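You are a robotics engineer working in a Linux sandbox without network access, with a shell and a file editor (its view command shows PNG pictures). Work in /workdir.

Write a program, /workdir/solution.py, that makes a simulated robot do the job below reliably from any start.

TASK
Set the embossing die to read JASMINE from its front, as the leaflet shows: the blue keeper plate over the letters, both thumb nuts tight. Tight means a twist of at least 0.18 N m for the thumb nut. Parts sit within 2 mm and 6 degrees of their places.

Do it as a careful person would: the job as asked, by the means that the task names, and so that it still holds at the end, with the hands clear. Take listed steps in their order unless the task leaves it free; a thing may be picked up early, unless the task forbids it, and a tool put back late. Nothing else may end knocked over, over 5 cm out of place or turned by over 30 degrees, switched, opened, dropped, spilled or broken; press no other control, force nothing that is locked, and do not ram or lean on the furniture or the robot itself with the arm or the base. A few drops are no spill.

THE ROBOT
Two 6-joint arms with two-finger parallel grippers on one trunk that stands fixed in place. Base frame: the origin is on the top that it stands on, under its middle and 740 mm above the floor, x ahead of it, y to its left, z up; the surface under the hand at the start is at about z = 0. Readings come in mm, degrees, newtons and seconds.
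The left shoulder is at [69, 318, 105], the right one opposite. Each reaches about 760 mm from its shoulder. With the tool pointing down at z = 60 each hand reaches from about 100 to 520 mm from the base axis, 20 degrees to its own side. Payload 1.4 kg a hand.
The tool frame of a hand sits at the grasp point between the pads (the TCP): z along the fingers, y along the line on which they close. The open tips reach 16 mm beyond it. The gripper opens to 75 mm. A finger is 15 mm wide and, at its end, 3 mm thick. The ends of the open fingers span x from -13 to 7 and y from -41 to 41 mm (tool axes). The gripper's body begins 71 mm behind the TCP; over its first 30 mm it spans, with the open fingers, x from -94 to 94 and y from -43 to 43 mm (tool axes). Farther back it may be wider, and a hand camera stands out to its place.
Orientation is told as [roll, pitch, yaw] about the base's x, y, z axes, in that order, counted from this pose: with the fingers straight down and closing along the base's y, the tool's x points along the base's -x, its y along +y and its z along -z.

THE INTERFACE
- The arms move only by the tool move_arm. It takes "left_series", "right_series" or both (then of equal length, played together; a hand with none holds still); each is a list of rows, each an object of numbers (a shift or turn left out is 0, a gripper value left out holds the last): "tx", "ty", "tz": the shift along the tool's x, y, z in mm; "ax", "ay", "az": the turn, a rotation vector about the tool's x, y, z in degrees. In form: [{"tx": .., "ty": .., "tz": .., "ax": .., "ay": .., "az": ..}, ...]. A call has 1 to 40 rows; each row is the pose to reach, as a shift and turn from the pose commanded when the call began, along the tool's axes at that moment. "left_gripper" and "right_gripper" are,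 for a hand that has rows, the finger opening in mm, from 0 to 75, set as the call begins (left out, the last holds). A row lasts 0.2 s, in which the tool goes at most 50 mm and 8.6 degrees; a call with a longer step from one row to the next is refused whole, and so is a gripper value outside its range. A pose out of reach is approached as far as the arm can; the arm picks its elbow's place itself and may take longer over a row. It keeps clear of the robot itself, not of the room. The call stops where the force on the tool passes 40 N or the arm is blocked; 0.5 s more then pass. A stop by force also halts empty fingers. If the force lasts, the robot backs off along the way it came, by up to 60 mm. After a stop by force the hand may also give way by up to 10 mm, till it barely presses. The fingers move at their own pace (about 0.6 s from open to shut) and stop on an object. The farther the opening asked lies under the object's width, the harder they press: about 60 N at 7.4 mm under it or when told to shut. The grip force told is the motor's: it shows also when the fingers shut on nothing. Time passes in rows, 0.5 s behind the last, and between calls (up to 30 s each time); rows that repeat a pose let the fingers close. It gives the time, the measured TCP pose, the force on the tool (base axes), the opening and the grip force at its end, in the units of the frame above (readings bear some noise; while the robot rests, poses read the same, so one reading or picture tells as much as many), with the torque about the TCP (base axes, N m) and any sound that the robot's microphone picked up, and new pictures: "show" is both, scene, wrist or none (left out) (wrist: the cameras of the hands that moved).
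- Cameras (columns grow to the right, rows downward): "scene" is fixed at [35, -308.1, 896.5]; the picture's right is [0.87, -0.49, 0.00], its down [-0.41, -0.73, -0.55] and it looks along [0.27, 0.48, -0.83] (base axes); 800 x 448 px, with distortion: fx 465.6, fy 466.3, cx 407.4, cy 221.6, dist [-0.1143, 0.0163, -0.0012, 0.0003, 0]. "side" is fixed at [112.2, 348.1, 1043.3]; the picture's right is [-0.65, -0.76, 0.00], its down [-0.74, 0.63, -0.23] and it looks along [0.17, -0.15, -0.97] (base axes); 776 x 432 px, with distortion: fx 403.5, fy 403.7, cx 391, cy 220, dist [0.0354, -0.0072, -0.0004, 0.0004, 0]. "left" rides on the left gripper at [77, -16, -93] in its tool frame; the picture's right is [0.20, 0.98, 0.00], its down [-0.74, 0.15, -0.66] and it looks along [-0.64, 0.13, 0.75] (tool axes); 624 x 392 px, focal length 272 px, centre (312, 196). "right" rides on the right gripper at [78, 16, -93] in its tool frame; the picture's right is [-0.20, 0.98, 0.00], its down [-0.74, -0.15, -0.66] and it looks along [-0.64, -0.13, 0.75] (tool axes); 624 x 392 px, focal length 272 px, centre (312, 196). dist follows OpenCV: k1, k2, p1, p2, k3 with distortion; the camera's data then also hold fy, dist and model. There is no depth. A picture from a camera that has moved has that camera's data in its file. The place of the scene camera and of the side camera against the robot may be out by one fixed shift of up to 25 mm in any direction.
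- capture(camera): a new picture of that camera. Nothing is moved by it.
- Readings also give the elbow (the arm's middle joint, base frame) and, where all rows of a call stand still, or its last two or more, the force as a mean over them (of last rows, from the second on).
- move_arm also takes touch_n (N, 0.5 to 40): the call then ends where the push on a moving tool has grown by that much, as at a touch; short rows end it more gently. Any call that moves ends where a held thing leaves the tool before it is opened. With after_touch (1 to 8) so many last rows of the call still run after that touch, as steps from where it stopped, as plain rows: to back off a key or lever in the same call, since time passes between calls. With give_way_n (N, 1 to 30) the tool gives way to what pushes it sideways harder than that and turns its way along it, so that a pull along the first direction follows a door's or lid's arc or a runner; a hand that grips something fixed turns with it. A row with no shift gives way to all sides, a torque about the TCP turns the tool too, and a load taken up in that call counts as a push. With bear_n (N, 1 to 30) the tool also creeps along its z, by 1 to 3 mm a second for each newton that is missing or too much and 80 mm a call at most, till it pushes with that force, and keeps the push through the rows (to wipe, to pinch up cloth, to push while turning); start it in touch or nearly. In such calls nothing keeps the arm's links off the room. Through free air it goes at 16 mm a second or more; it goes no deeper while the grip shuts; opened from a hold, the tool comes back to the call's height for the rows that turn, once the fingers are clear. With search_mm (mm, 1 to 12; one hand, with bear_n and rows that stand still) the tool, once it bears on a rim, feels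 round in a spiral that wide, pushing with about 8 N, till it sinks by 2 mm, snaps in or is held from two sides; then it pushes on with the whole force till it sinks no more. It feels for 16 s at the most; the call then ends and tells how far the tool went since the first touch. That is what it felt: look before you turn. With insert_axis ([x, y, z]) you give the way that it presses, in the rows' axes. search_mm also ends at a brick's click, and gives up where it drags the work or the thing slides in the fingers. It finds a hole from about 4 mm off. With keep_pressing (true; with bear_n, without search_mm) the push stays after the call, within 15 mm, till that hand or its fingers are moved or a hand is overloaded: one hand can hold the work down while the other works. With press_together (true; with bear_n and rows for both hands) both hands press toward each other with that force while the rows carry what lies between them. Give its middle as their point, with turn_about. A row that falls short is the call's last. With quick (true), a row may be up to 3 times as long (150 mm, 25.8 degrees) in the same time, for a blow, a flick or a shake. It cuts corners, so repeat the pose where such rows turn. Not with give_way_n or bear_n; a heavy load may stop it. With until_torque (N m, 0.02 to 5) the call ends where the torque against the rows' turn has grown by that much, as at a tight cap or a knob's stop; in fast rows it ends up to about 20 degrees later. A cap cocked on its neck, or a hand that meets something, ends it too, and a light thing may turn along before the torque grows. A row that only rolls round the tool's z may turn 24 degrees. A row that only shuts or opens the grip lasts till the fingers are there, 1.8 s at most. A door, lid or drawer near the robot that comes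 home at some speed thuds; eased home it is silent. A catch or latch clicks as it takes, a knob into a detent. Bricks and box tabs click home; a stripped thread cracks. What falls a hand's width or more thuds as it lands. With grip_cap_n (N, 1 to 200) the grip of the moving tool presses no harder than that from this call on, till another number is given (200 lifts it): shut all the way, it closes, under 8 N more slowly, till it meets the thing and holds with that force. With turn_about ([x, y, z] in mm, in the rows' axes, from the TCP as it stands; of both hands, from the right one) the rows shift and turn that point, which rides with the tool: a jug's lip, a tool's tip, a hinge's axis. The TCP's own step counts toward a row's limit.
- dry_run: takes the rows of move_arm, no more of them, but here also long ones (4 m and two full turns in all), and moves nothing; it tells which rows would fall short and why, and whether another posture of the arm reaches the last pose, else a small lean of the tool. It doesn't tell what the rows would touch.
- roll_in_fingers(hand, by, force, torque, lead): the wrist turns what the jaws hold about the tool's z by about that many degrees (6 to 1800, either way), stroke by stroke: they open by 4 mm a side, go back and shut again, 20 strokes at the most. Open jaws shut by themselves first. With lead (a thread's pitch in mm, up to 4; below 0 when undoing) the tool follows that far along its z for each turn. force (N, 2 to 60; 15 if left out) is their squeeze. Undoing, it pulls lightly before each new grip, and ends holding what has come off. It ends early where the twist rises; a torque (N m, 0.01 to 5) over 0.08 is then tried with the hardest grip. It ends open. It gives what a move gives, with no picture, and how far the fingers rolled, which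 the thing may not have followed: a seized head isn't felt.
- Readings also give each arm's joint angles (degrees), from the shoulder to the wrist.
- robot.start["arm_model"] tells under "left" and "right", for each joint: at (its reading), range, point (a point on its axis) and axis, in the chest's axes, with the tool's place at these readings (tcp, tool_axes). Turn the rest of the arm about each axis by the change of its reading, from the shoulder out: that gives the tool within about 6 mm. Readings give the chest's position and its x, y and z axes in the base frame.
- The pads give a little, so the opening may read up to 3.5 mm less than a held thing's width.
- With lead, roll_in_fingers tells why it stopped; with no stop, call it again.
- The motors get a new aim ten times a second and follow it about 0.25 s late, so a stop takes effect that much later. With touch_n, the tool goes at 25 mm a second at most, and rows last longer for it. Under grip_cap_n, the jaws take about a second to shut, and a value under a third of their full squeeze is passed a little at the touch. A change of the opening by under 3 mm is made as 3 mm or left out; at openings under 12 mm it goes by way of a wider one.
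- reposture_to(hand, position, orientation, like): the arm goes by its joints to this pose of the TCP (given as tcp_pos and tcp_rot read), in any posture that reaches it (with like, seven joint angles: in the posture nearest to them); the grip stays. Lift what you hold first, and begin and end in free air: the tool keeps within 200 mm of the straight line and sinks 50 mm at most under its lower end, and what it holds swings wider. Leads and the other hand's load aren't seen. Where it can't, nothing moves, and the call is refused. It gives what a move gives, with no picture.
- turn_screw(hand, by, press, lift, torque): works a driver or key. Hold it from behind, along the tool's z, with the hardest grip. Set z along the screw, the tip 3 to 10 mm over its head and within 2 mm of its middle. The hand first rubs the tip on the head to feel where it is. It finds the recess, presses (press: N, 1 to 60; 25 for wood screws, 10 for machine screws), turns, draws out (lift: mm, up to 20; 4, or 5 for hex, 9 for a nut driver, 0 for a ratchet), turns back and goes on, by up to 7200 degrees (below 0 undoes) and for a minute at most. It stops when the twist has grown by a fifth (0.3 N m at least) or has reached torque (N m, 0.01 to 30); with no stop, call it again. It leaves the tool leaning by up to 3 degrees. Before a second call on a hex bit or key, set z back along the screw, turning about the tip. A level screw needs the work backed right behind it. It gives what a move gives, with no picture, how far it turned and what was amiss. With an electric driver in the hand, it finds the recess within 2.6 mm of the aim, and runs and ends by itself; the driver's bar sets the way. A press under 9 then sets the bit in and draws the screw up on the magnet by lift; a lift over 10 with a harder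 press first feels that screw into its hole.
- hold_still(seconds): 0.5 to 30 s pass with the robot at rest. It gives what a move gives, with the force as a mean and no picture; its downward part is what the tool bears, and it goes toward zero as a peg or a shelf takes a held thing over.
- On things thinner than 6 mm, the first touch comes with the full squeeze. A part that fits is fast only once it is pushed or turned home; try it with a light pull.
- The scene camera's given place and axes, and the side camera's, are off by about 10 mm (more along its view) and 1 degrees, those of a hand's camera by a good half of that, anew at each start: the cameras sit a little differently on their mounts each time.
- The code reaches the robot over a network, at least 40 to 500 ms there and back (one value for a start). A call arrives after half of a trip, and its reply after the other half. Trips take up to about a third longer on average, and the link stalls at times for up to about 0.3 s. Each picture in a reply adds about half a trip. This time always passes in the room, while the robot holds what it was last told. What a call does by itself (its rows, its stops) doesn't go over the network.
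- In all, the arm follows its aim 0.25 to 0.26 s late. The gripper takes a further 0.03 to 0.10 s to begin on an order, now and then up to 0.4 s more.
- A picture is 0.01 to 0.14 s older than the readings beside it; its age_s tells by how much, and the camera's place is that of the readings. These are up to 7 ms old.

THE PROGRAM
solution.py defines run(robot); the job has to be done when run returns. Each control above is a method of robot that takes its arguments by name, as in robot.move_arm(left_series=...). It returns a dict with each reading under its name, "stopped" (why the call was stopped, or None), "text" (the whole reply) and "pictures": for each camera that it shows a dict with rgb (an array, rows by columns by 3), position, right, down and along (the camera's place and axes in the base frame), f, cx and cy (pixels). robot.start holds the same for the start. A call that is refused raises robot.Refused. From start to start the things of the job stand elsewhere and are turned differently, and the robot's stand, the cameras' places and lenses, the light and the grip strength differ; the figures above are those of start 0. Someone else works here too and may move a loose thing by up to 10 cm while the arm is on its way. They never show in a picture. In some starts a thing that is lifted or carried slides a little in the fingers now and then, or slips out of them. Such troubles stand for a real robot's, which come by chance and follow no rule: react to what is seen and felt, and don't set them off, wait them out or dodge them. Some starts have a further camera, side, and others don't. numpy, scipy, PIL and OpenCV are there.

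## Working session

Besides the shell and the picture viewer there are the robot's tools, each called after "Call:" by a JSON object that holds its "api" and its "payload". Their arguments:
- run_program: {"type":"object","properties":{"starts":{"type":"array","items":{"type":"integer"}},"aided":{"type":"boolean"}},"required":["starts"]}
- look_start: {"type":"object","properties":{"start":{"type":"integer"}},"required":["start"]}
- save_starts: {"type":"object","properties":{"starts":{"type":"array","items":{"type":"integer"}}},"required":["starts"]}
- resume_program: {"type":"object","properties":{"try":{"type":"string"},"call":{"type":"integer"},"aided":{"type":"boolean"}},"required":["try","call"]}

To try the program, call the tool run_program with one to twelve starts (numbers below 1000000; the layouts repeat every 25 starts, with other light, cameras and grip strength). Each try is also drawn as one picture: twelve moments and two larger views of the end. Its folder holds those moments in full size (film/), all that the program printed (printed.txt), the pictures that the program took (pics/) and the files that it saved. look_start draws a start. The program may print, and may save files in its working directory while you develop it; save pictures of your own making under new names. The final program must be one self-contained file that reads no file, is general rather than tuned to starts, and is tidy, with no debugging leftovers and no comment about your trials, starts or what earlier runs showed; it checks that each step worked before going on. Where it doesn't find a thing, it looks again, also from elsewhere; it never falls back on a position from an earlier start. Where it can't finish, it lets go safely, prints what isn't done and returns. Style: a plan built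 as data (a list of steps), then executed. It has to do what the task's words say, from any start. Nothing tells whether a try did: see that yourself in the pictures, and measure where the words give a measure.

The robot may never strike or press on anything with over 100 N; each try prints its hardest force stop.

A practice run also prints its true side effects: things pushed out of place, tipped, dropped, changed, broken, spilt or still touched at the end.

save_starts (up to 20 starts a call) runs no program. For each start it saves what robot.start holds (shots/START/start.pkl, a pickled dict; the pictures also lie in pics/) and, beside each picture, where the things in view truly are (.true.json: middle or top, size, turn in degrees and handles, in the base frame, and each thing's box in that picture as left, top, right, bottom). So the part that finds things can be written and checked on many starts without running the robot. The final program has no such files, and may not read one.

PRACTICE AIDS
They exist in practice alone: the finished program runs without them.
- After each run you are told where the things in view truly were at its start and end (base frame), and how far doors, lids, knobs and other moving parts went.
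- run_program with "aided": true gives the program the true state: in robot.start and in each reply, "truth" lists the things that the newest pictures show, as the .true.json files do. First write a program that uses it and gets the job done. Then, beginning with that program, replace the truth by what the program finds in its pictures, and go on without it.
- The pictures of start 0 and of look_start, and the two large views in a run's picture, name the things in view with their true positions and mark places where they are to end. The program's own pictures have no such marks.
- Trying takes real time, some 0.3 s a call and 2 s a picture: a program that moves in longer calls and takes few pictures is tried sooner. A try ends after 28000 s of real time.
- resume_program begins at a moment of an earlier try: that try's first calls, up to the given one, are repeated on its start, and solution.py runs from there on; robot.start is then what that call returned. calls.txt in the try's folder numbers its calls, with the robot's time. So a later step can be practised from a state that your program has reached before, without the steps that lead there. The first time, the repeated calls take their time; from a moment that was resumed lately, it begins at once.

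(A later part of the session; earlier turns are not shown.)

Call:
{"api": "run_program", "payload": {"starts": [41,31,32,38,42,48], "aided": true}}

```text
start 41: the program ran to its end; ended at 1133 s after 395 calls; force stops 0; side effects: none; picture: runs/047_start41/film.png
truly, at the start (base frame, mm): letter j block middle [361.0, 297.0, 19.0], turned -145.0 degrees; letter a block middle [401.0, 324.0, 19.0], turned -145.0 degrees; letter s block middle [393.0, 251.0, 19.0], turned -145.0 degrees; letter m block middle [512.0, 332.0, 19.0], turned -145.0 degrees; letter i block middle [433.0, 278.0, 19.0], turned -145.0 degrees; letter n block middle [520.0, 406.0, 19.0], turned -145.0 degrees; letter e block middle [480.0, 378.0, 19.0], turned -145.0 degrees; keeper plate middle [16.0, -133.0, 18.0], turned -137.0 degrees; thumb nut middle [41.0, 153.0, 9.0], turned -92.0 degrees; thumb nut middle [-135.0, 9.0, 9.0], turned -51.0 degrees; letter o block middle [441.0, 351.0, 19.0], turned -145.0 degrees; letter l block middle [472.0, 305.0, 19.0], turned -145.0 degrees; letter tray middle [456.0, 328.0, 7.0], turned -145.0 degrees; letter t block middle [551.0, 360.0, 19.0], turned -145.0 degrees; leaflet middle [444.0, 7.0, 133.0], turned -137.0 degrees; plate rest middle [16.0, -133.0, 7.0], turned -137.0 degrees
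truly, at the end (base frame, mm): letter j block middle [212.0, 198.0, 29.0], turned -135.0 degrees; letter a block middle [198.0, 184.0, 29.0], turned -135.0 degrees; letter s block middle [184.0, 170.0, 29.0], turned -135.0 degrees; letter m block middle [170.0, 156.0, 29.0], turned -135.0 degrees; letter i block middle [155.0, 142.0, 29.0], turned -136.0 degrees; letter n block middle [141.0, 127.0, 29.0], turned -135.0 degrees; letter e block middle [127.0, 113.0, 29.0], turned -135.0 degrees; keeper plate middle [169.0, 155.0, 28.0], turned -135.0 degrees; thumb nut middle [245.0, 231.0, 41.0], turned 35.0 degrees; thumb nut middle [95.0, 81.0, 41.0], turned -104.0 degrees; letter o block middle [441.0, 351.0, 19.0], turned -145.0 degrees; letter tray middle [456.0, 328.0, 7.0], turned -145.0 degrees; letter l block middle [472.0, 305.0, 19.0], turned -145.0 degrees; letter t block middle [551.0, 360.0, 19.0], turned -145.0 degrees; plate rest middle [16.0, -133.0, 7.0], turned -137.0 degrees

start 31: the program ran to its end; ended at 2012 s after 853 calls; force stops 0; side effects: none; picture: runs/047_start31/film.png
truly, at the start (base frame, mm): letter j block middle [462.0, 411.0, 19.0], turned -152.0 degrees; letter a block middle [504.0, 433.0, 19.0], turned -152.0 degrees; letter s block middle [488.0, 361.0, 19.0], turned -152.0 degrees; letter m block middle [615.0, 428.0, 19.0], turned -152.0 degrees; letter i block middle [530.0, 383.0, 19.0], turned -152.0 degrees; letter n block middle [632.0, 500.0, 19.0], turned -152.0 degrees; letter e block middle [589.0, 478.0, 19.0], turned -152.0 degrees; keeper plate middle [235.0, -5.0, 18.0], turned -156.0 degrees; thumb nut middle [167.0, 97.0, 9.0], turned -159.0 degrees; thumb nut middle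 [77.0, 85.0, 9.0], turned -138.0 degrees; leaflet middle [494.0, -34.0, 133.0], turned -138.0 degrees; plate rest middle [235.0, -5.0, 7.0], turned -156.0 degrees; letter o block middle [547.0, 455.0, 19.0], turned -152.0 degrees
truly, at the end (base frame, mm): letter j block middle [354.0, 269.0, 29.0], turned -135.0 degrees; letter a block middle [340.0, 255.0, 29.0], turned -135.0 degrees; letter s block middle [325.0, 240.0, 29.0], turned -135.0 degrees; letter m block middle [311.0, 226.0, 29.0], turned -136.0 degrees; letter i block middle [296.0, 212.0, 29.0], turned -135.0 degrees; letter n block middle [283.0, 198.0, 29.0], turned -136.0 degrees; letter e block middle [269.0, 184.0, 29.0], turned -136.0 degrees; keeper plate middle [311.0, 226.0, 28.0], turned -135.0 degrees; thumb nut middle [386.0, 301.0, 41.0], turned -92.0 degrees; thumb nut middle [236.0, 151.0, 41.0], turned -89.0 degrees; letter o block middle [549.0, 456.0, 19.0], turned -152.0 degrees; letter tray middle [562.0, 431.0, 7.0], turned -152.0 degrees; letter l block middle [575.0, 406.0, 19.0], turned -152.0 degrees
trouble with 'set the letter E': the letter E does not go onto its seat
trouble with 'set the letter N': the left arm was stopped: stopped in row 6 (left hand): the arm was blocked; the commanded pose is now the measured one
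trouble with 'set the letter N': the left arm was stopped: stopped in row 7 (left hand): the arm was blocked; the commanded pose is now the measured one
trouble with 'set the letter N': the left arm was stopped: stopped in row 7 (left hand): the arm was blocked; the commanded pose is now the measured one
trouble with 'set the letter N': the left arm was stopped: stopped in row 7 (left hand): the arm was blocked; the commanded pose is now the measured one
trouble with 'set the letter A': the letter A is out of reach

start 32: the program ran to its end; ended at 1718 s after 636 calls; force stops 0; side effects: none; picture: runs/047_start32/film.png
truly, at the start (base frame, mm): letter j block middle [347.0, 45.0, 19.0], turned 29.0 degrees; letter a block middle [305.0, 22.0, 19.0], turned 29.0 degrees; letter s block middle [320.0, 94.0, 19.0], turned 29.0 degrees; letter m block middle [194.0, 24.0, 19.0], turned 29.0 degrees; letter i block middle [278.0, 71.0, 19.0], turned 29.0 degrees; letter n block middle [178.0, -48.0, 19.0], turned 29.0 degrees; letter e block middle [221.0, -25.0, 19.0], turned 29.0 degrees; keeper plate middle [670.0, 86.0, 18.0], turned -25.0 degrees; thumb nut middle [616.0, -133.0, 9.0], turned 114.0 degrees; thumb nut middle [708.0, -97.0, 9.0], turned -178.0 degrees; leaflet middle [617.0, 300.0, 133.0], turned -5.0 degrees; letter l block middle [236.0, 48.0, 19.0], turned 29.0 degrees; letter tray middle [249.0, 23.0, 7.0], turned 29.0 degrees; letter o block middle [263.0, -2.0, 19.0], turned 29.0 degrees; plate rest middle [670.0, 86.0, 7.0], turned -25.0 degrees; letter t block middle [152.0, 1.0, 19.0], turned 29.0 degrees
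truly, at the end (base frame, mm): letter j block middle [460.0, -40.0, 29.0], turned 0.0 degrees; letter a block middle [480.0, -40.0, 29.0], turned 1.0 degrees; letter s block middle [500.0, -40.0, 29.0], turned 0.0 degrees; letter m block middle [520.0, -40.0, 29.0], turned 0.0 degrees; letter i block middle [540.0, -40.0, 29.0], turned 1.0 degrees; letter n block middle [560.0, -40.0, 29.0], turned 1.0 degrees; letter e block middle [580.0, -40.0, 29.0], turned 0.0 degrees; keeper plate middle [519.0, -40.0, 28.0], turned 0.0 degrees; thumb nut middle [626.0, -40.0, 41.0], turned 122.0 degrees; thumb nut middle [414.0, -40.0, 41.0], turned -173.0 degrees; leaflet middle [617.0, 300.0, 133.0], turned -5.0 degrees
trouble with 'fasten nut 2': the right arm cannot reach that far

start 38: the program ran to its end; ended at 1068 s after 395 calls; force stops 0; side effects: none; picture: runs/047_start38/film.png
truly, at the start (base frame, mm): letter j block middle [300.0, 491.0, 19.0], turned -105.0 degrees; letter a block middle [312.0, 537.0, 19.0], turned -105.0 degrees; letter s block middle [354.0, 476.0, 19.0], turned -105.0 degrees; letter m block middle [391.0, 615.0, 19.0], turned -105.0 degrees; letter i block middle [366.0, 522.0, 19.0], turned -105.0 degrees; letter n block middle [350.0, 676.0, 19.0], turned -105.0 degrees; letter e block middle [337.0, 629.0, 19.0], turned -105.0 degrees; keeper plate middle [442.0, 2.0, 18.0], turned -76.0 degrees; thumb nut middle [349.0, -14.0, 9.0], turned -102.0 degrees; thumb nut middle [297.0, -109.0, 9.0], turned -68.0 degrees; letter o block middle [325.0, 583.0, 19.0], turned -105.0 degrees; letter tray middle [352.0, 576.0, 7.0], turned -105.0 degrees; letter l block middle [379.0, 568.0, 19.0], turned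 -105.0 degrees; letter t block middle [404.0, 661.0, 19.0], turned -105.0 degrees; plate rest middle [442.0, 2.0, 7.0], turned -76.0 degrees
truly, at the end (base frame, mm): letter j block middle [310.0, 290.0, 29.0], turned -90.0 degrees; letter a block middle [310.0, 270.0, 29.0], turned -90.0 degrees; letter s block middle [310.0, 250.0, 29.0], turned -91.0 degrees; letter m block middle [310.0, 230.0, 29.0], turned -90.0 degrees; letter i block middle [310.0, 210.0, 29.0], turned -91.0 degrees; letter n block middle [310.0, 190.0, 29.0], turned -91.0 degrees; letter e block middle [310.0, 170.0, 29.0], turned -91.0 degrees; keeper plate middle [310.0, 229.0, 28.0], turned -90.0 degrees; thumb nut middle [310.0, 336.0, 41.0], turned 145.0 degrees; thumb nut middle [310.0, 124.0, 41.0], turned -48.0 degrees; letter o block middle [325.0, 583.0, 19.0], turned -105.0 degrees; letter tray middle [352.0, 576.0, 7.0], turned -105.0 degrees; letter l block middle [379.0, 568.0, 19.0], turned -105.0 degrees; letter t block middle [404.0, 661.0, 19.0], turned -105.0 degrees; inner lid middle [270.0, -800.0, 8.0], turned -90.0 degrees

start 42: the program ran to its end; ended at 1819 s after 633 calls; force stops 0; side effects: none; picture: runs/047_start42/film.png
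truly, at the start (base frame, mm): letter j block middle [322.0, 46.0, 19.0], turned 21.0 degrees; letter a block middle [277.0, 29.0, 19.0], turned 21.0 degrees; letter s block middle [301.0, 98.0, 19.0], turned 21.0 degrees; letter m block middle [167.0, 46.0, 19.0], turned 21.0 degrees; letter i block middle [257.0, 81.0, 19.0], turned 21.0 degrees; letter n block middle [143.0, -24.0, 19.0], turned 21.0 degrees; letter e block middle [188.0, -7.0, 19.0], turned 21.0 degrees; keeper plate middle [688.0, 97.0, 18.0], turned -17.0 degrees; thumb nut middle [726.0, -39.0, 9.0], turned -113.0 degrees; thumb nut middle [730.0, -131.0, 9.0], turned -2.0 degrees; leaflet middle [559.0, 317.0, 133.0], turned 5.0 degrees; letter l block middle [212.0, 63.0, 19.0], turned 21.0 degrees; letter tray middle [222.0, 37.0, 7.0], turned 21.0 degrees; letter o block middle [232.0, 11.0, 19.0], turned 21.0 degrees; plate rest middle [688.0, 97.0, 7.0], turned -17.0 degrees; letter t block middle [123.0, 28.0, 19.0], turned 21.0 degrees
truly, at the end (base frame, mm): letter j block middle [460.0, -40.0, 29.0], turned 0.0 degrees; letter a block middle [480.0, -40.0, 29.0], turned 0.0 degrees; letter s block middle [500.0, -40.0, 29.0], turned 0.0 degrees; letter m block middle [520.0, -40.0, 29.0], turned 0.0 degrees; letter i block middle [540.0, -40.0, 29.0], turned 0.0 degrees; letter n block middle [560.0, -40.0, 29.0], turned 0.0 degrees; letter e block middle [580.0, -40.0, 29.0], turned 0.0 degrees; keeper plate middle [520.0, -40.0, 28.0], turned 0.0 degrees; thumb nut middle [414.0, -40.0, 41.0], turned -73.0 degrees; thumb nut middle [626.0, -40.0, 41.0], turned -66.0 degrees; leaflet middle [559.0, 317.0, 133.0], turned 5.0 degrees; letter l block middle [212.0, 63.0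, 19.0], turned 21.0 degrees
trouble with 'set the letter J': the right arm was stopped: stopped in row 6 (right hand): the held thing left the tool; the commanded pose is now the measured one

start 48: the simulator could not run this start; take another
```

```bash
cd /workdir; ls; ls runs | tail -12; wc -l src/*
```

```text
build.sh
dev
pics
runs
shots
solution.py
src
start0
044_start58
044_start69
045_start0
046_start26
046_start35
046_start41
046_start47
047_start31
047_start32
047_start38
047_start41
047_start42
     7 src/00_head.py
    92 src/10_geo.py
    44 src/20_arm.py
   120 src/30_view.py
   141 src/32_edges.py
   160 src/34_shapes.py
    35 src/35_patterns.py
    51 src/36_fingers.py
   133 src/40_room.py
   346 src/50_hand.py
   108 src/60_grasp.py
    93 src/65_fallen.py
   375 src/70_bench.py
   460 src/80_job.py
   158 src/90_plan.py
  2323 total
```

```bash
cd /workdir; cat runs/047_start31/out.txt | cut -c1-220 | head -150
```

```text
[0|0s] ===== find the die and its front
[0|0s] leaflet [(array([514., -20.]), -138)] ([494.0, -34.0, 133.0], -138.0, 0, [0.0, 265.0])
[6|10s] leaflet [(array([506., -12.]), -138)] ([494.0, -34.0, 133.0], -138.0, 0, [0.0, 265.0])
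[11|21s] mount 0.87 [ 5.47  2.36 -8.28  0.69  0.71  0.46]
[12|22s] spot l die 150 [ 22.05 -20.9    0.14   0.43   0.44   1.1 ] 0.84 504 [352. 209.  24.] 45 
[14|26s] spot l die 70 [-11.87  11.15   0.05  -0.63  -0.57   0.3 ] 0.81 514 [340. 220.  24.] 45 
[16|36s] spot l die 70 [-2.3   1.97  0.01 -0.09 -0.13 -0.03] 0.84 586 [338. 222.  24.] 45 
[18|44s] spot l die 70 [-4.04  0.45  0.02 -0.21  0.29 -1.89] 0.81 528 [334. 223.  24.] 44 
[20|49s] spot l die 28 [-0.45  0.66 -0.11 -0.2  -0.05 -0.09] 0.82 484 [334. 224.  24.] 44 
[22|53s] spot l die 28 [ 0.18  0.79  0.08 -0.35 -0.27  0.38] 0.85 565 [334. 224.  24.] 44 
[24|57s] spot l die 28 [-0.52 -1.11 -0.37 -0.26  0.01 -0.36] 0.84 565 [334. 223.  24.] 44 
[30|75s] mount 0.71 [-5.21 -1.01 -5.32 -0.76 -0.49  0.02]
[31|76s] spot r die 70 NONE 0.28 165 [334. 223.  24.] 44 
[33|80s] spot r die 70 [-6.11 -6.08 -0.05  0.04 -0.1  -1.26] 0.84 456 [328. 217.  24.] 43 
[35|84s] spot r die 70 [-0.75 -1.4   0.05  0.11 -0.03 -0.5 ] 0.76 466 [327. 216.  24.] 42 
[37|88s] spot r die 70 [-0.06  0.09 -0.32  0.27  0.12  0.03] 0.83 526 [327. 216.  24.] 42 
[39|92s] spot r die 28 [-0.03  0.12  0.26 -0.02 -0.01  0.06] 0.75 431 [327. 216.  24.] 43 
[41|95s] spot r die 28 [-0.76 -1.    0.01  0.2   0.13 -0.01] 0.85 456 [327. 215.  24.] 42 
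[43|98s] spot r die 28 [-0.02  0.58 -0.3   0.04 -0.01  0.  ] 0.75 491 [327. 215.  24.] 42 
[43|98s] front 1 {1: np.float32(0.5275544), -1: 0}
[43|98s] done: find the die and its front
[43|98s] ===== find the letters, the plate and the nuts
[46|110s] spot l tray 150 [ 15.  -17.5   0.    0.    0.    0. ] None [595. 418.   0.] 28 ([560.0, 431.0, 7.0], -152.0, 0)
[50|116s] tray [('J', 486, 398, -155, 0), ('A', 530, 418, -155, 0), ('S', 510, 346, -149, 0), ('M', 651, 408, -155, 0), ('I', 554, 367, -155, 0), ('N', 672, 486, -155, 0), ('E', 625, 464, -152, 0), ('T', 698, 431, -155, 
[50|116s] leaflet [(array([498., -44.]), -138)] ([494.0, -34.0, 133.0], -138.0, 0, [0.0, 265.0])
[52|123s] spot l plate 150 [-2.77 -9.06  1.57  0.03  0.13 -2.18] 0.82 310 [242. -14.  14.] 22 ([235.0, -5.0, 18.0], -156.0, 0)
[54|127s] spot l nut 150 [-88.68  -2.05  -1.97  -0.26  -0.4   -0.01] 0.92 70 [86. 83.  0.] 0 [([167.0, 97.0, 9.0], -159.0, 0), ([77.0, 85.0, 9.0], -138.0, 0)]
[56|130s] spot l nut 150 [ 2.85  6.11 -3.78  0.55 -0.07 -0.  ] 0.84 63 [178.  91.   0.] 0 [([167.0, 97.0, 9.0], -159.0, 0), ([77.0, 85.0, 9.0], -138.0, 0)]
[56|130s] done: find the letters, the plate and the nuts
[56|130s] ===== fetch the far parts
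[56|130s] done: fetch the far parts
[56|130s] ===== set the letter E
[56|130s] move letter E left cost 4.5 tilt 35 final
[58|138s] spot l letter E 20 NONE None [625. 464.   4.] -152 ([589.0, 478.0, 19.0], -152.0, 0)
[60|140s] spot l letter E 20 [ 0.99 -2.99  0.29  0.03  0.99 -2.31] 0.90 118 [626. 461.   4.] -154 ([589.0, 478.0, 19.0], -152.0, 0)
[63|146s] again NONE 0.30 35
[66|150s] spot l tray 150 [-7.5 -5.   0.   0.   0.  -4. ] None [588. 412.   0.] 24 ([560.0, 431.0, 7.0], -152.0, 0)
[70|156s] tray [('J', 484, 395, -159, 0), ('A', 525, 415, -156, 0), ('S', 507, 346, -153, 0), ('M', 636, 408, -153, 0), ('I', 548, 365, -156, 0), ('N', 655, 476, -153, 0), ('E', 614, 457, -156, 0), ('T', 677, 428, -156, 
[70|156s] move letter E left cost 3.4 tilt 30 final
[72|159s] spot l letter E 20 NONE None [614. 457.   4.] -156 ([589.0, 478.0, 19.0], -152.0, 0)
[74|162s] spot l letter E 20 [10.63  3.43  0.89 -0.24  0.72  1.08] 0.92 98 [625. 460.   4.] -155 ([589.0, 478.0, 19.0], -152.0, 0)
[74|162s] move letter E left cost 4.5 tilt 35 final
[76|164s] spot l letter E 20 [-2.01  0.15 -0.07  0.22  0.73  0.95] 0.94 114 [623. 460.   4.] -154 ([589.0, 478.0, 19.0], -152.0, 0)
[80|174s] again NONE 0.31 37
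[83|179s] spot l tray 150 [-5.  -2.5  0.   0.   0.   0. ] None [582. 410.   0.] 24 ([560.0, 431.0, 7.0], -152.0, 0)
[87|185s] tray [('J', 483, 394, -159, 0), ('A', 524, 414, -153, 0), ('S', 506, 345, -153, 0), ('M', 634, 406, -153, 0), ('I', 547, 364, -156, 0), ('N', 651, 472, -156, 0), ('E', 611, 454, -153, 0), ('T', 672, 426, -156, 
[87|185s] move letter E left cost 3.1 tilt 30 final
[89|188s] spot l letter E 20 [ -2.89   2.54 -15.46   0.92   1.41  -0.88] 0.82 88 [608. 456.   4.] -154 ([589.0, 478.0, 19.0], -152.0, 0)
[92|195s] again NONE 0.18 6
[95|200s] spot l tray 150 [45.  17.5  0.   0.   0.   0. ] None [628. 428.   0.] 24 ([560.0, 431.0, 7.0], -152.0, 0)
[99|206s] tray [('J', 483, 394, -159, 1), ('A', 529, 415, -153, 0), ('S', 506, 345, -153, 1), ('M', 635, 407, -156, 0), ('I', 552, 366, -156, 0), ('N', 653, 473, -156, 0), ('E', 612, 454, -153, 0), ('T', 674, 427, -156, 
[99|206s] move letter E left cost 3.3 tilt 30 final
[101|209s] spot l letter E 20 NONE None [612. 454.   4.] -153 ([589.0, 478.0, 19.0], -152.0, 0)
[103|211s] spot l letter E 20 [ 9.94  4.37  0.75  0.15  0.6  -1.15] 0.88 115 [622. 459.   4.] -154 ([589.0, 478.0, 19.0], -152.0, 0)
[103|211s] move letter E left cost 4.5 tilt 35 final
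[105|214s] spot l letter E 20 [-1.33  0.1  -0.53  0.17  0.67  0.52] 0.80 97 [621. 459.   4.] -154 ([589.0, 478.0, 19.0], -152.0, 0)
[108|220s] again NONE 0.29 33
[111|224s] spot l tray 150 NONE None [628. 428.   0.] 24 ([560.0, 431.0, 7.0], -152.0, 0)
[116|232s] spot l tray 150 [-42.5 -15.    0.    0.    0.    0. ] None [585. 412.   0.] 24 ([560.0, 431.0, 7.0], -152.0, 0)
[120|239s] tray [('J', 483, 394, -159, 0), ('A', 525, 414, -153, 0), ('S', 506, 345, -153, 0), ('M', 634, 406, -156, 0), ('I', 547, 364, -156, 0), ('N', 651, 472, -156, 0), ('E', 612, 454, -153, 0), ('T', 673, 426, -156,
[120|239s] move letter E left cost 3.2 tilt 30 final
[122|242s] spot l letter E 20 NONE None [612. 454.   4.] -153 ([589.0, 478.0, 19.0], -152.0, 0)
[126|246s] spot l letter E 20 [11.77  6.5   0.56  0.25  0.5  -0.99] 0.92 121 [624. 460.   4.] -154 ([589.0, 478.0, 19.0], -152.0, 0)
[126|246s] move letter E left cost 4.5 tilt 35 final
[128|248s] spot l letter E 20 [-1.2  -0.16  0.08  0.3   0.53  0.15] 0.92 120 [623. 460.   4.] -154 ([589.0, 478.0, 19.0], -152.0, 0)
[132|258s] again [-0.01  0.64  1.24  0.07  0.11 -0.25] 0.40 47
[133|260s] play 2 0 None w 16.8 51.8 [ 0.02 -0.08  0.03] [-2.6 -1.7  0. ] 
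[136|268s] held [0. 0. 0. 0. 0. 0.] 0.3/25 0.4/25 0.3/18 0.4/34 0.3/22 0.4/26 0.3/21 ([263.0, 181.0, 55.0], -136.0, 0)
[136|268s] die l [-0.93 -1.13  0.24 -0.11  0.12 -0.03] 0.83 222
[140|277s] held [ 2.83  0.04 -1.51 -0.   15.28  0.  ] 0.3/22 0.4/27 0.2/13 0.5/43 0.4/31 0.4/27 0.5/34 ([264.0, 179.0, 39.0], -136.0, 0)
[140|277s] die l [-0.29 -0.94  0.32 -0.05  0.13 -0.08] 0.84 151
[143|285s] held [-0.02 -0.01  0.01 -0.01  0.19  0.  ] 0.7/45 0.7/39 0.5/21 0.7/43 0.7/40 0.5/37 0.7/31 ([267.0, 179.0, 40.0], -136.0, 16)
[143|285s] die l [-0.65 -0.45  0.01  0.06  0.33 -0.12] 0.65 138
[143|285s] aimed [ 2.32 -0.75 17.29  0.05 -0.82 -0.11] 50 -138 letter E ([267.0, 179.0, 40.0], -136.0, 16)
[144|288s] sink [ 3.77  0.27 11.93  0.41 -1.71 -0.44] [-1.4 -0.8  5.9]
[145|292s] rub 1.5 [ 0.66  1.38 -1.42  0.22 -0.27  0.33] [-0.1 -0.9  1.4]
[146|296s] rub 3 [ 1.24  1.25 -1.2   0.68 -0.08 -0.15] [ 1.8 -0.6 -1. ]
[146|296s] work_in False [ 1.24  1.25 14.31  0.68 -0.08 -0.15]
[151|305s] held [ 0.17  0.    0.16 -0.01  0.25 -0.  ] 0.7/44 0.6/41 0.6/19 0.6/43 0.7/41 0.5/45 0.6/28 ([265.0, 181.0, 38.0], -136.0, 15)
[151|305s] die l [-0.51 -0.94  0.16  0.01  0.3  -0.32] 0.77 180
[151|305s] aimed [-0.08  0.58 15.1  -0.01 -0.2  -0.02] 51 -138 letter E ([265.0, 181.0, 38.0], -136.0, 15)
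[152|308s] sink [ 1.18  1.09  5.62 -0.02 -0.57  0.21] [-0.2 -1.9  4.3]
[153|312s] rub 1.5 [ 0.72  2.13 -0.01 -0.04 -0.49  0.42] [0.6 1.2 0.1]
[154|316s] rub 3 [ 0.9   1.92 -0.55  0.4  -0.13  0.55] [ 0.1 -1.4  0.2]
[154|316s] work_in False [ 0.9   1.92 10.06  0.4  -0.13  0.55]
[159|326s] held [ 0.02 -0.01 -0.04 -0.   -0.07 -0.01] 0.8/48 0.7/42 0.7/34 0.5/35 0.6/38 0.6/48 0.7/28 ([264.0, 179.0, 40.0], -136.0, 16)
[159|326s] die l [-0.39  0.   -0.04  0.02  0.32  0.01] 0.70 169
[159|326s] aimed [ 0.47  0.12 17.31  0.32 -0.5  -0.32] 51 -138 letter E ([264.0, 179.0, 40.0], -136.0, 16)
[160|329s] sink [ 0.7  -0.97 11.89  0.62 -1.05 -0.95] [-2.7 -2.9  7.5]
[161|333s] rub 1.5 [ 0.12  0.29  0.51  0.28 -0.04 -0.34] [ 0.2 -0.3  0.7]
[162|337s] rub 3 [-0.42 -0.27 -0.25  0.77  0.11 -0.35] [ 0.2 -2.   1.5]
[162|337s] work_in False [-0.42 -0.27 17.15  0.77  0.11 -0.35]
[167|347s] held [-0.22 -0.   -0.21 -0.01  0.02  0.01] 0.8/48 0.8/47 0.7/22 0.7/48 0.5/34 0.7/49 0.9/41 ([266.0, 180.0, 40.0], -136.0, 15)
[167|347s] die l [-0.5  -0.37 -0.06 -0.01  0.33 -0.13] 0.73 155
[167|347s] aimed [ 0.57  0.77 16.71  0.2  -0.27 -0.13] 51 -138 letter E ([266.0, 180.0, 40.0], -136.0, 15)
[168|350s] sink [ 1.89  2.76  5.91  0.52 -1.15  0.13] [-0.8  1.8  1.4]
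[169|354s] rub 1.5 [ 0.71  2.55 -0.75  0.98 -0.37  0.41] [1.  0.5 1.1]
[170|358s] rub 3 [ 1.44  3.45 -0.08  0.71 -0.21  0.65] [ 0.  -1.6  0.6]
[170|358s] work_in False [ 1.44  3.45 10.07  0.71 -0.21  0.65]
[175|367s] held [ 0.12  0.01  0.09 -0.    0.09 -0.  ] 0.7/43 0.7/40 0.6/22 0.8/55 0.7/50 0.5/41 0.6/23 ([265.0, 181.0, 39.0], -135.0, 15)
[175|367s] die l [-0.43  0.18  0.11  0.06  0.38 -0.11] 0.80 188
[178|375s] held [ 0.12 -0.    0.2  -0.01  0.3  -0.  ] 0.6/41 0.7/38 0.6/27 0.6/38 0.7/46 0.5/37 0.7/30 ([265.0, 181.0, 39.0], -136.0, 15)
[178|375s] die l [-0.52 -0.2  -0.15 -0.05  0.37 -0.08] 0.78 188
[178|375s] aimed [ 1.35  0.72 15.96  0.42 -0.05 -0.23] 51 -138 letter E ([265.0, 181.0, 39.0], -136.0, 15)
[179|378s] sink [ 1.99  0.92  5.22  0.19 -1.21 -0.04] [-0.5  2.7  1.3]
[180|382s] rub 1.5 [ 2.38  1.99 -0.25  0.57 -0.51  0.44] [ 1.4 -1.2 -0.8]
[181|386s] rub 3 [ 2.45  1.76 -0.01  0.44 -0.62  0.39] [ 1.3 -3.1  1. ]
[181|386s] work_in False [ 2.45  1.76  9.96  0.44 -0.62  0.39]
[184|389s] held [ 0.05 -0.    0.07 -0.01  0.12 -0.  ] 0.6/40 0.7/39 0.5/16 0.6/39 0.7/50 0.4/32 0.5/31 ([266.0, 181.0, 37.0], -136.0, 15)
[184|389s] die l [-0.23 -0.17  0.02 -0.    0.33 -0.2 ] 0.77 182
[184|389s] aimed [-0.6  -0.16 13.87  0.34  0.09 -0.24] 51 -138 letter E ([266.0, 181.0, 37.0], -136.0, 15)
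[185|392s] sink [ 0.32  0.15  5.04 -0.21 -0.37  0.17] [-1.6 -0.2  2.8]
[186|396s] rub 1.5 [-0.01 -0.04 -0.    0.04 -0.01  0.31] [ 0.8 -2.4  1. ]
[187|400s] rub 3 [ 0.4   0.15 -0.26 -0.03  0.19  0.33] [ 2.  -1.8  2. ]
[187|400s] work_in False [ 0.4   0.15  9.78 -0.03  0.19  0.33]
[192|410s] held [-0.26  0.   -0.17 -0.    0.02 -0.01] 0.6/41 0.7/42 0.6/21 0.6/42 0.5/35 0.5/36 0.5/22 ([263.0, 178.0, 40.0], -136.0, 15)
[192|410s] die l [-0.68  0.16 -0.17  0.03  0.38 -0.01] 0.73 181
[195|418s] held [-0.18 -0.01 -0.1  -0.01  0.05  0.  ] 0.7/39 0.7/44 0.6/19 0.5/38 0.5/36 0.4/31 0.5/22 ([263.0, 178.0, 40.0], -136.0, 15)
[195|418s] die l [-0.56  0.3  -0.16  0.05  0.34  0.01] 0.71 176
[195|418s] aimed [ 0.8   0.52 17.46  0.51 -0.38 -0.08] 51 -138 letter E ([263.0, 178.0, 40.0], -136.0, 15)
[196|420s] sink [ 3.04  0.75 12.    0.79 -1.48 -0.58] [-2.2 -0.3  6.4]
[197|424s] rub 1.5 [ 1.05  1.57  0.37  0.6  -0.21 -0.07] [-0.7 -1.4  2.1]
[198|428s] rub 3 [ 0.32 -0.5   0.27  0.49  0.35 -0.15] [ 2.  -2.5  2. ]
[198|428s] work_in False [ 0.32 -0.5  17.64  0.49  0.35 -0.15]
[203|438s] held [ 0.23  0.02  0.18 -0.    0.08 -0.01] 0.5/31 0.7/42 0.5/21 0.7/42 0.6/37 0.5/36 0.4/24 ([265.0, 181.0, 38.0], -135.0, 15)
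[203|438s] die l [-0.23  0.02  0.01  0.07  0.4  -0.19] 0.76 178
[203|438s] aimed [ 0.98  0.08 15.24 -0.04 -0.34  0.09] 51 -138 letter E ([265.0, 181.0, 38.0], -135.0, 15)
[204|441s] sink [ 1.82  0.02  5.41 -0.12 -0.93  0.1 ] [-1.   0.9  4. ]
[205|445s] rub 1.5 [ 1.79  0.84 -0.6   0.18 -0.43  0.6 ] [ 0.7 -1.9  2.3]
[206|449s] rub 3 [ 1.65  0.94  0.08 -0.01 -0.47  0.45] [ 1.1 -1.3  1.6]
[206|449s] work_in False [ 1.65  0.94  9.89 -0.01 -0.47  0.45]
[211|458s] held [-0.18 -0.04 -0.03 -0.    0.06 -0.  ] 0.8/46 0.8/48 0.6/25 0.7/42 0.7/50 0.6/46 0.6/37 ([265.0, 178.0, 40.0], -136.0, 15)
[211|458s] die l [-0.57  0.4  -0.15  0.02  0.41  0.08] 0.68 151
[214|466s] held [-0.07 -0.01 -0.1   0.01  0.05 -0.01] 0.7/43 0.8/49 0.7/21 0.8/54 0.7/42 0.5/38 0.8/34 ([265.0, 179.0, 40.0], -135.0, 15)
[214|466s] die l [-0.51  0.03 -0.3  -0.04  0.32  0.04] 0.64 154
[214|466s] aimed [ 1.29  1.32 17.43  0.32 -0.37  0.09] 51 -138 letter E ([265.0, 179.0, 40.0], -135.0, 15)
[215|469s] sink [ 1.45  0.31 12.    0.75 -0.97 -0.97] [-0.5 -0.9  7.6]
[216|473s] rub 1.5 [ 0.75  0.27  0.51  0.3  -0.25 -0.02] [1.1 0.9 0.8]
[217|477s] rub 3 [ 0.2  -0.15  0.02  0.21  0.19 -0.13] [ 0.3 -0.3  2.1]
[217|477s] work_in False [ 0.2  -0.15 17.53  0.21  0.19 -0.13]
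[222|486s] held [-0.09  0.04 -0.14  0.    0.05  0.  ] 0.6/37 0.7/45 0.4/22 0.6/36 0.6/39 0.5/37 0.6/25 ([266.0, 181.0, 39.0], -136.0, 14)
[222|486s] die l [-0.05  0.16  0.18 -0.    0.35 -0.08] 0.70 166
[225|494s] held [ 0.02  0.01  0.02 -0.    0.03 -0.01] 0.6/33 0.6/38 0.5/21 0.6/42 0.7/40 0.4/34 0.8/35 ([266.0, 181.0, 37.0], -135.0, 14)
[225|494s] die l [-0.34 -0.52 -0.17 -0.07  0.38 -0.19] 0.75 173
[225|494s] aimed [ 0.25  1.73 14.56  0.41 -0.17  0.27] 51 -138 letter E ([266.0, 181.0, 37.0], -135.0, 14)
[226|496s] sink [ 1.75  2.97  5.53  0.44 -0.71  0.4 ] [-2.6  1.4  2.5]
[227|501s] rub 1.5 [ 0.99  3.05 -0.41  0.55 -0.1   0.63] [-0.2  0.1  0.4]
[228|505s] rub 3 [ 1.08  2.66 -0.17  0.51 -0.02  0.51] [ 0.4 -2.2  1.9]
[228|505s] work_in False [ 1.08  2.66  9.95  0.51 -0.02  0.51]
[233|514s] held [-0.08 -0.   -0.02 -0.   -0.01 -0.01] 0.7/38 0.7/45 0.5/14 0.7/46 0.8/50 0.5/34 0.5/22 ([264.0, 180.0, 40.0], -136.0, 14)
```

```bash
cd /workdir; grep -n -E "=====|done:|trouble|Trouble|blocked|out of reach|move |recover|fallen|work_in|again" runs/047_start31/out.txt | cut -c1-200 | sed -n 25,140p
```

```text
108:[181|386s] work_in False [ 2.45  1.76  9.96  0.44 -0.62  0.39]
115:[187|400s] work_in False [ 0.4   0.15  9.78 -0.03  0.19  0.33]
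124:[198|428s] work_in False [ 0.32 -0.5  17.64  0.49  0.35 -0.15]
131:[206|449s] work_in False [ 1.65  0.94  9.89 -0.01 -0.47  0.45]
140:[217|477s] work_in False [ 0.2  -0.15 17.53  0.21  0.19 -0.13]
149:[228|505s] work_in False [ 1.08  2.66  9.95  0.51 -0.02  0.51]
158:[239|533s] work_in False [ 0.38  1.07 17.53  0.48  0.43 -0.16]
165:[246|550s] work_in False [ 0.32  0.81  9.64 -0.23  0.27  0.56]
172:[254|571s] work_in False [-0.22  0.51 17.33  0.26  0.42 -0.15]
173:[255|572s] trouble with 'set the letter E': the letter E does not go onto its seat
177:[263|590s] move letter E left cost 1.7 tilt 8 final
179:[269|603s] again [-0.14 -0.09  0.05 -0.   -0.02  0.07] 0.89 121
188:[278|621s] work_in True [ 0.06  0.39  0.1  -0.18  0.06 -0.03]
189:[280|624s] done: set the letter E
190:[280|624s] ===== set the letter N
191:[280|624s] move letter N left cost 4.4 tilt 40 spot [420. 500.   0.] -150 rim False
194:[284|632s] move letter N left cost 4.8 tilt 44 spot [420. 500.   0.] -120 rim False
196:[291|647s] again NONE 0.30 39
200:[303|666s] move letter N left cost 4.3 tilt 40 spot [420. 500.   0.] -150 rim False
203:[310|677s] STOPPED move_arm stopped in row 6 (left hand): the arm was blocked; the commanded pose is now the measured one
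204:[310|677s] trouble with 'set the letter N': the left arm was stopped: stopped in row 6 (left hand): the arm was blocked; the commanded pose is now the measured one
206:[313|680s] move letter N left cost 4.5 tilt 42 spot [420. 500.   0.] -150 rim False
208:[317|686s] move letter N left cost 4.9 tilt 44 spot [420. 500.   0.] -120 rim False
210:[323|698s] again NONE 0.29 37
213:[330|709s] move letter N left cost 4.4 tilt 40 spot [420. 470.   0.] -150 rim False
216:[336|717s] move letter N left cost 4.6 tilt 44 spot [420. 470.   0.] -120 rim False
218:[343|731s] again NONE 0.26 34
222:[355|750s] move letter N left cost 4.3 tilt 40 spot [420. 500.   0.] -150 rim False
225:[360|759s] STOPPED move_arm stopped in row 7 (left hand): the arm was blocked; the commanded pose is now the measured one
226:[360|759s] trouble with 'set the letter N': the left arm was stopped: stopped in row 7 (left hand): the arm was blocked; the commanded pose is now the measured one
228:[363|762s] move letter N left cost 4.5 tilt 42 spot [420. 500.   0.] -150 rim False
231:[370|773s] STOPPED move_arm stopped in row 7 (left hand): the arm was blocked; the commanded pose is now the measured one
232:[370|773s] trouble with 'set the letter N': the left arm was stopped: stopped in row 7 (left hand): the arm was blocked; the commanded pose is now the measured one
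234:[373|777s] move letter N left cost 4.5 tilt 42 spot [420. 500.   0.] -150 rim False
237:[378|785s] STOPPED move_arm stopped in row 7 (left hand): the arm was blocked; the commanded pose is now the measured one
238:[378|785s] trouble with 'set the letter N': the left arm was stopped: stopped in row 7 (left hand): the arm was blocked; the commanded pose is now the measured one
240:[381|788s] move letter N left cost 4.5 tilt 42 spot [420. 500.   0.] -150 rim False
243:[392|808s] again [-0.77 -0.37 -2.14  0.16 -0.14  0.66] 0.81 97
244:[396|816s] again [-0.82  0.16  0.72  0.12 -0.06  0.25] 0.73 95
248:[406|837s] move letter N left cost 1.9 tilt 8 final
250:[410|846s] again [-0.87 -0.07 -0.69 -0.02  0.1   0.14] 0.85 116
259:[420|869s] work_in True [-0.04  1.18 -0.55 -0.01 -0.19 -0.38]
260:[422|873s] done: set the letter N
261:[422|873s] ===== set the letter I
262:[422|873s] move letter I left cost 2.2 tilt 16 final
264:[429|887s] again [ 0.26 -0.86 -0.96  0.08  0.05  0.02] 0.86 99
265:[433|895s] again [ 0.43  0.12 -0.03  0.01  0.06  0.12] 0.87 100
275:[443|919s] work_in True [-0.74 -0.48  0.39 -0.08 -0.19 -0.09]
276:[445|922s] done: set the letter I
277:[445|922s] ===== set the letter M
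278:[445|922s] move letter M left cost 4.7 tilt 35 final
281:[454|940s] again NONE 0.32 29
284:[461|951s] move letter M left cost 4.8 tilt 35 final
287:[465|956s] move letter M left cost 6.3 tilt 38 final
290:[474|973s] again NONE 0.32 37
293:[481|984s] move letter M left cost 4.7 tilt 35 final
298:[489|994s] move letter M left cost 4.7 tilt 35 final
300:[491|998s] move letter M left cost 3.9 tilt 30 final
306:[501|1009s] move letter M left cost 4.7 tilt 35 final
309:[505|1015s] move letter M left cost 6.2 tilt 38 final
311:[512|1028s] again NONE 0.28 36
313:[515|1033s] fallen? letter M 150 [] ([617.0, 428.0, 19.0], -152.0, 0)
315:[517|1038s] fallen? letter M 150 [(3, [531.0, 417.0, 16.0], 0.8, 80), (0, [598.0, 387.0, 16.0], 0.84, 63), (0, [645.0, 409.0, 15.0], 0.74, 61), (1, [487.0, 397.0, 16.0], 0.6, 41)] ([617.0, 428.0, 
319:[517|1038s] move letter M left cost 6.0 tilt 35 final
322:[526|1057s] again [ 0.79 -1.13 -0.87  0.34  0.08  0.08] 0.65 85
323:[530|1066s] again [-0.22  0.4  -0.21  0.16 -0.02 -0.11] 0.72 93
334:[545|1099s] work_in True [-0.23  0.69  1.12 -0.2  -0.1  -0.03]
335:[547|1103s] done: set the letter M
336:[547|1103s] ===== set the letter S
338:[549|1107s] move letter S left cost 2.0 tilt 16 final
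340:[553|1116s] again [-0.52 -0.39 -0.59 -0.03  0.02 -0.1 ] 0.89 109
349:[563|1138s] work_in True [-0.51  0.21  0.18 -0.09 -0.04 -0.27]
350:[565|1141s] done: set the letter S
351:[565|1141s] ===== set the letter A
353:[567|1145s] fallen? letter A 150 [] ([506.0, 433.0, 19.0], -152.0, 0)
355:[569|1150s] fallen? letter A 150 [(1, [598.0, 386.0, 15.0], 0.82, 86)] ([506.0, 433.0, 19.0], -152.0, 0)
358:[571|1155s] fallen? letter A 150 [(99, [749.0, 699.0, 11.0], 0.6, 59)] ([506.0, 433.0, 19.0], -152.0, 0)
359:[571|1155s] trouble with 'set the letter A': the letter A is out of reach
360:[574|1161s] fallen? letter A 150 [(0, [710.0, 726.0, 15.0], 0.57, 40)] ([506.0, 433.0, 19.0], -152.0, 0)
363:[576|1166s] fallen? letter A 150 [] ([506.0, 433.0, 19.0], -152.0, 0)
365:[578|1170s] fallen? letter A 150 [] ([506.0, 433.0, 19.0], -152.0, 0)
367:[580|1174s] fallen? letter A 150 [] ([506.0, 433.0, 19.0], -152.0, 0)
369:[582|1180s] fallen? letter A 150 [(1, [529.0, 415.0, 16.0], 0.86, 86), (1, [597.0, 385.0, 16.0], 0.79, 74)] ([506.0, 433.0, 19.0], -152.0, 0)
372:[582|1180s] move letter A left cost 2.1 tilt 16 final
374:[588|1194s] again [-0.16  0.4   0.23  0.02  0.05  0.21] 0.89 107
383:[598|1216s] work_in True [ 0.32  0.69  1.4  -0.08  0.11 -0.23]
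384:[600|1219s] done: set the letter A
385:[600|1219s] ===== set the letter J
387:[602|1224s] move letter J left cost 2.0 tilt 8 final
389:[607|1235s] again [-0.63  0.4   0.13 -0.02 -0.03  0.31] 0.92 110
398:[615|1251s] work_in True [ 0.32  1.04  0.13 -0.11 -0.06 -0.08]
399:[617|1254s] done: set the letter J
400:[617|1254s] ===== check the word
403:[619|1257s] done: check the word
404:[619|1257s] ===== lay the keeper plate
405:[619|1257s] move plate left cost 2.0 tilt 0 final
407:[625|1271s] again [ 1.69  1.54 -0.56 -0.35  0.14  0.2 ] 0.76 227
408:[628|1276s] again [ 0.68  0.05 -0.14 -0.2   0.04  0.11] 0.76 226
421:[642|1309s] work_in True [-0.12  0.34  1.21 -0.17 -0.03 -0.05]
422:[644|1313s] done: lay the keeper plate
423:[644|1313s] ===== fasten nut 1
424:[644|1313s] move nut left cost 1.9 tilt 0 final
426:[649|1326s] again [-0.12 -0.51  0.93  0.08 -0.06 -0.  ] 0.75 57
436:[659|1353s] work_in False [ 0.74  0.2  18.01  0.22  0.08 -0.11]
443:[665|1367s] work_in False [ 0.65 -0.17 18.19  0.35  0.21 -0.02]
450:[673|1388s] work_in False [ 0.36  0.17 18.09  0.21 -0.13 -0.02]
457:[679|1403s] work_in False [ 0.98 -0.73 18.2   0.12  0.02 -0.28]
464:[685|1416s] work_in True [-0.22 -0.77  8.91  0.13 -0.08 -0.05]
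505:[763|1695s] done: fasten nut 1
506:[763|1695s] ===== fasten nut 2
507:[763|1695s] move nut left cost 1.9 tilt 0 final
509:[768|1711s] again [-0.47  0.43  0.65 -0.06 -0.07  0.  ] 0.95 72
518:[778|1733s] work_in True [-0.77  0.89  8.2  -0.06 -0.04 -0.07]
559:[852|2008s] done: fasten nut 2
560:[852|2008s] ===== clear the hands
561:[853|2012s] done: clear the hands
```

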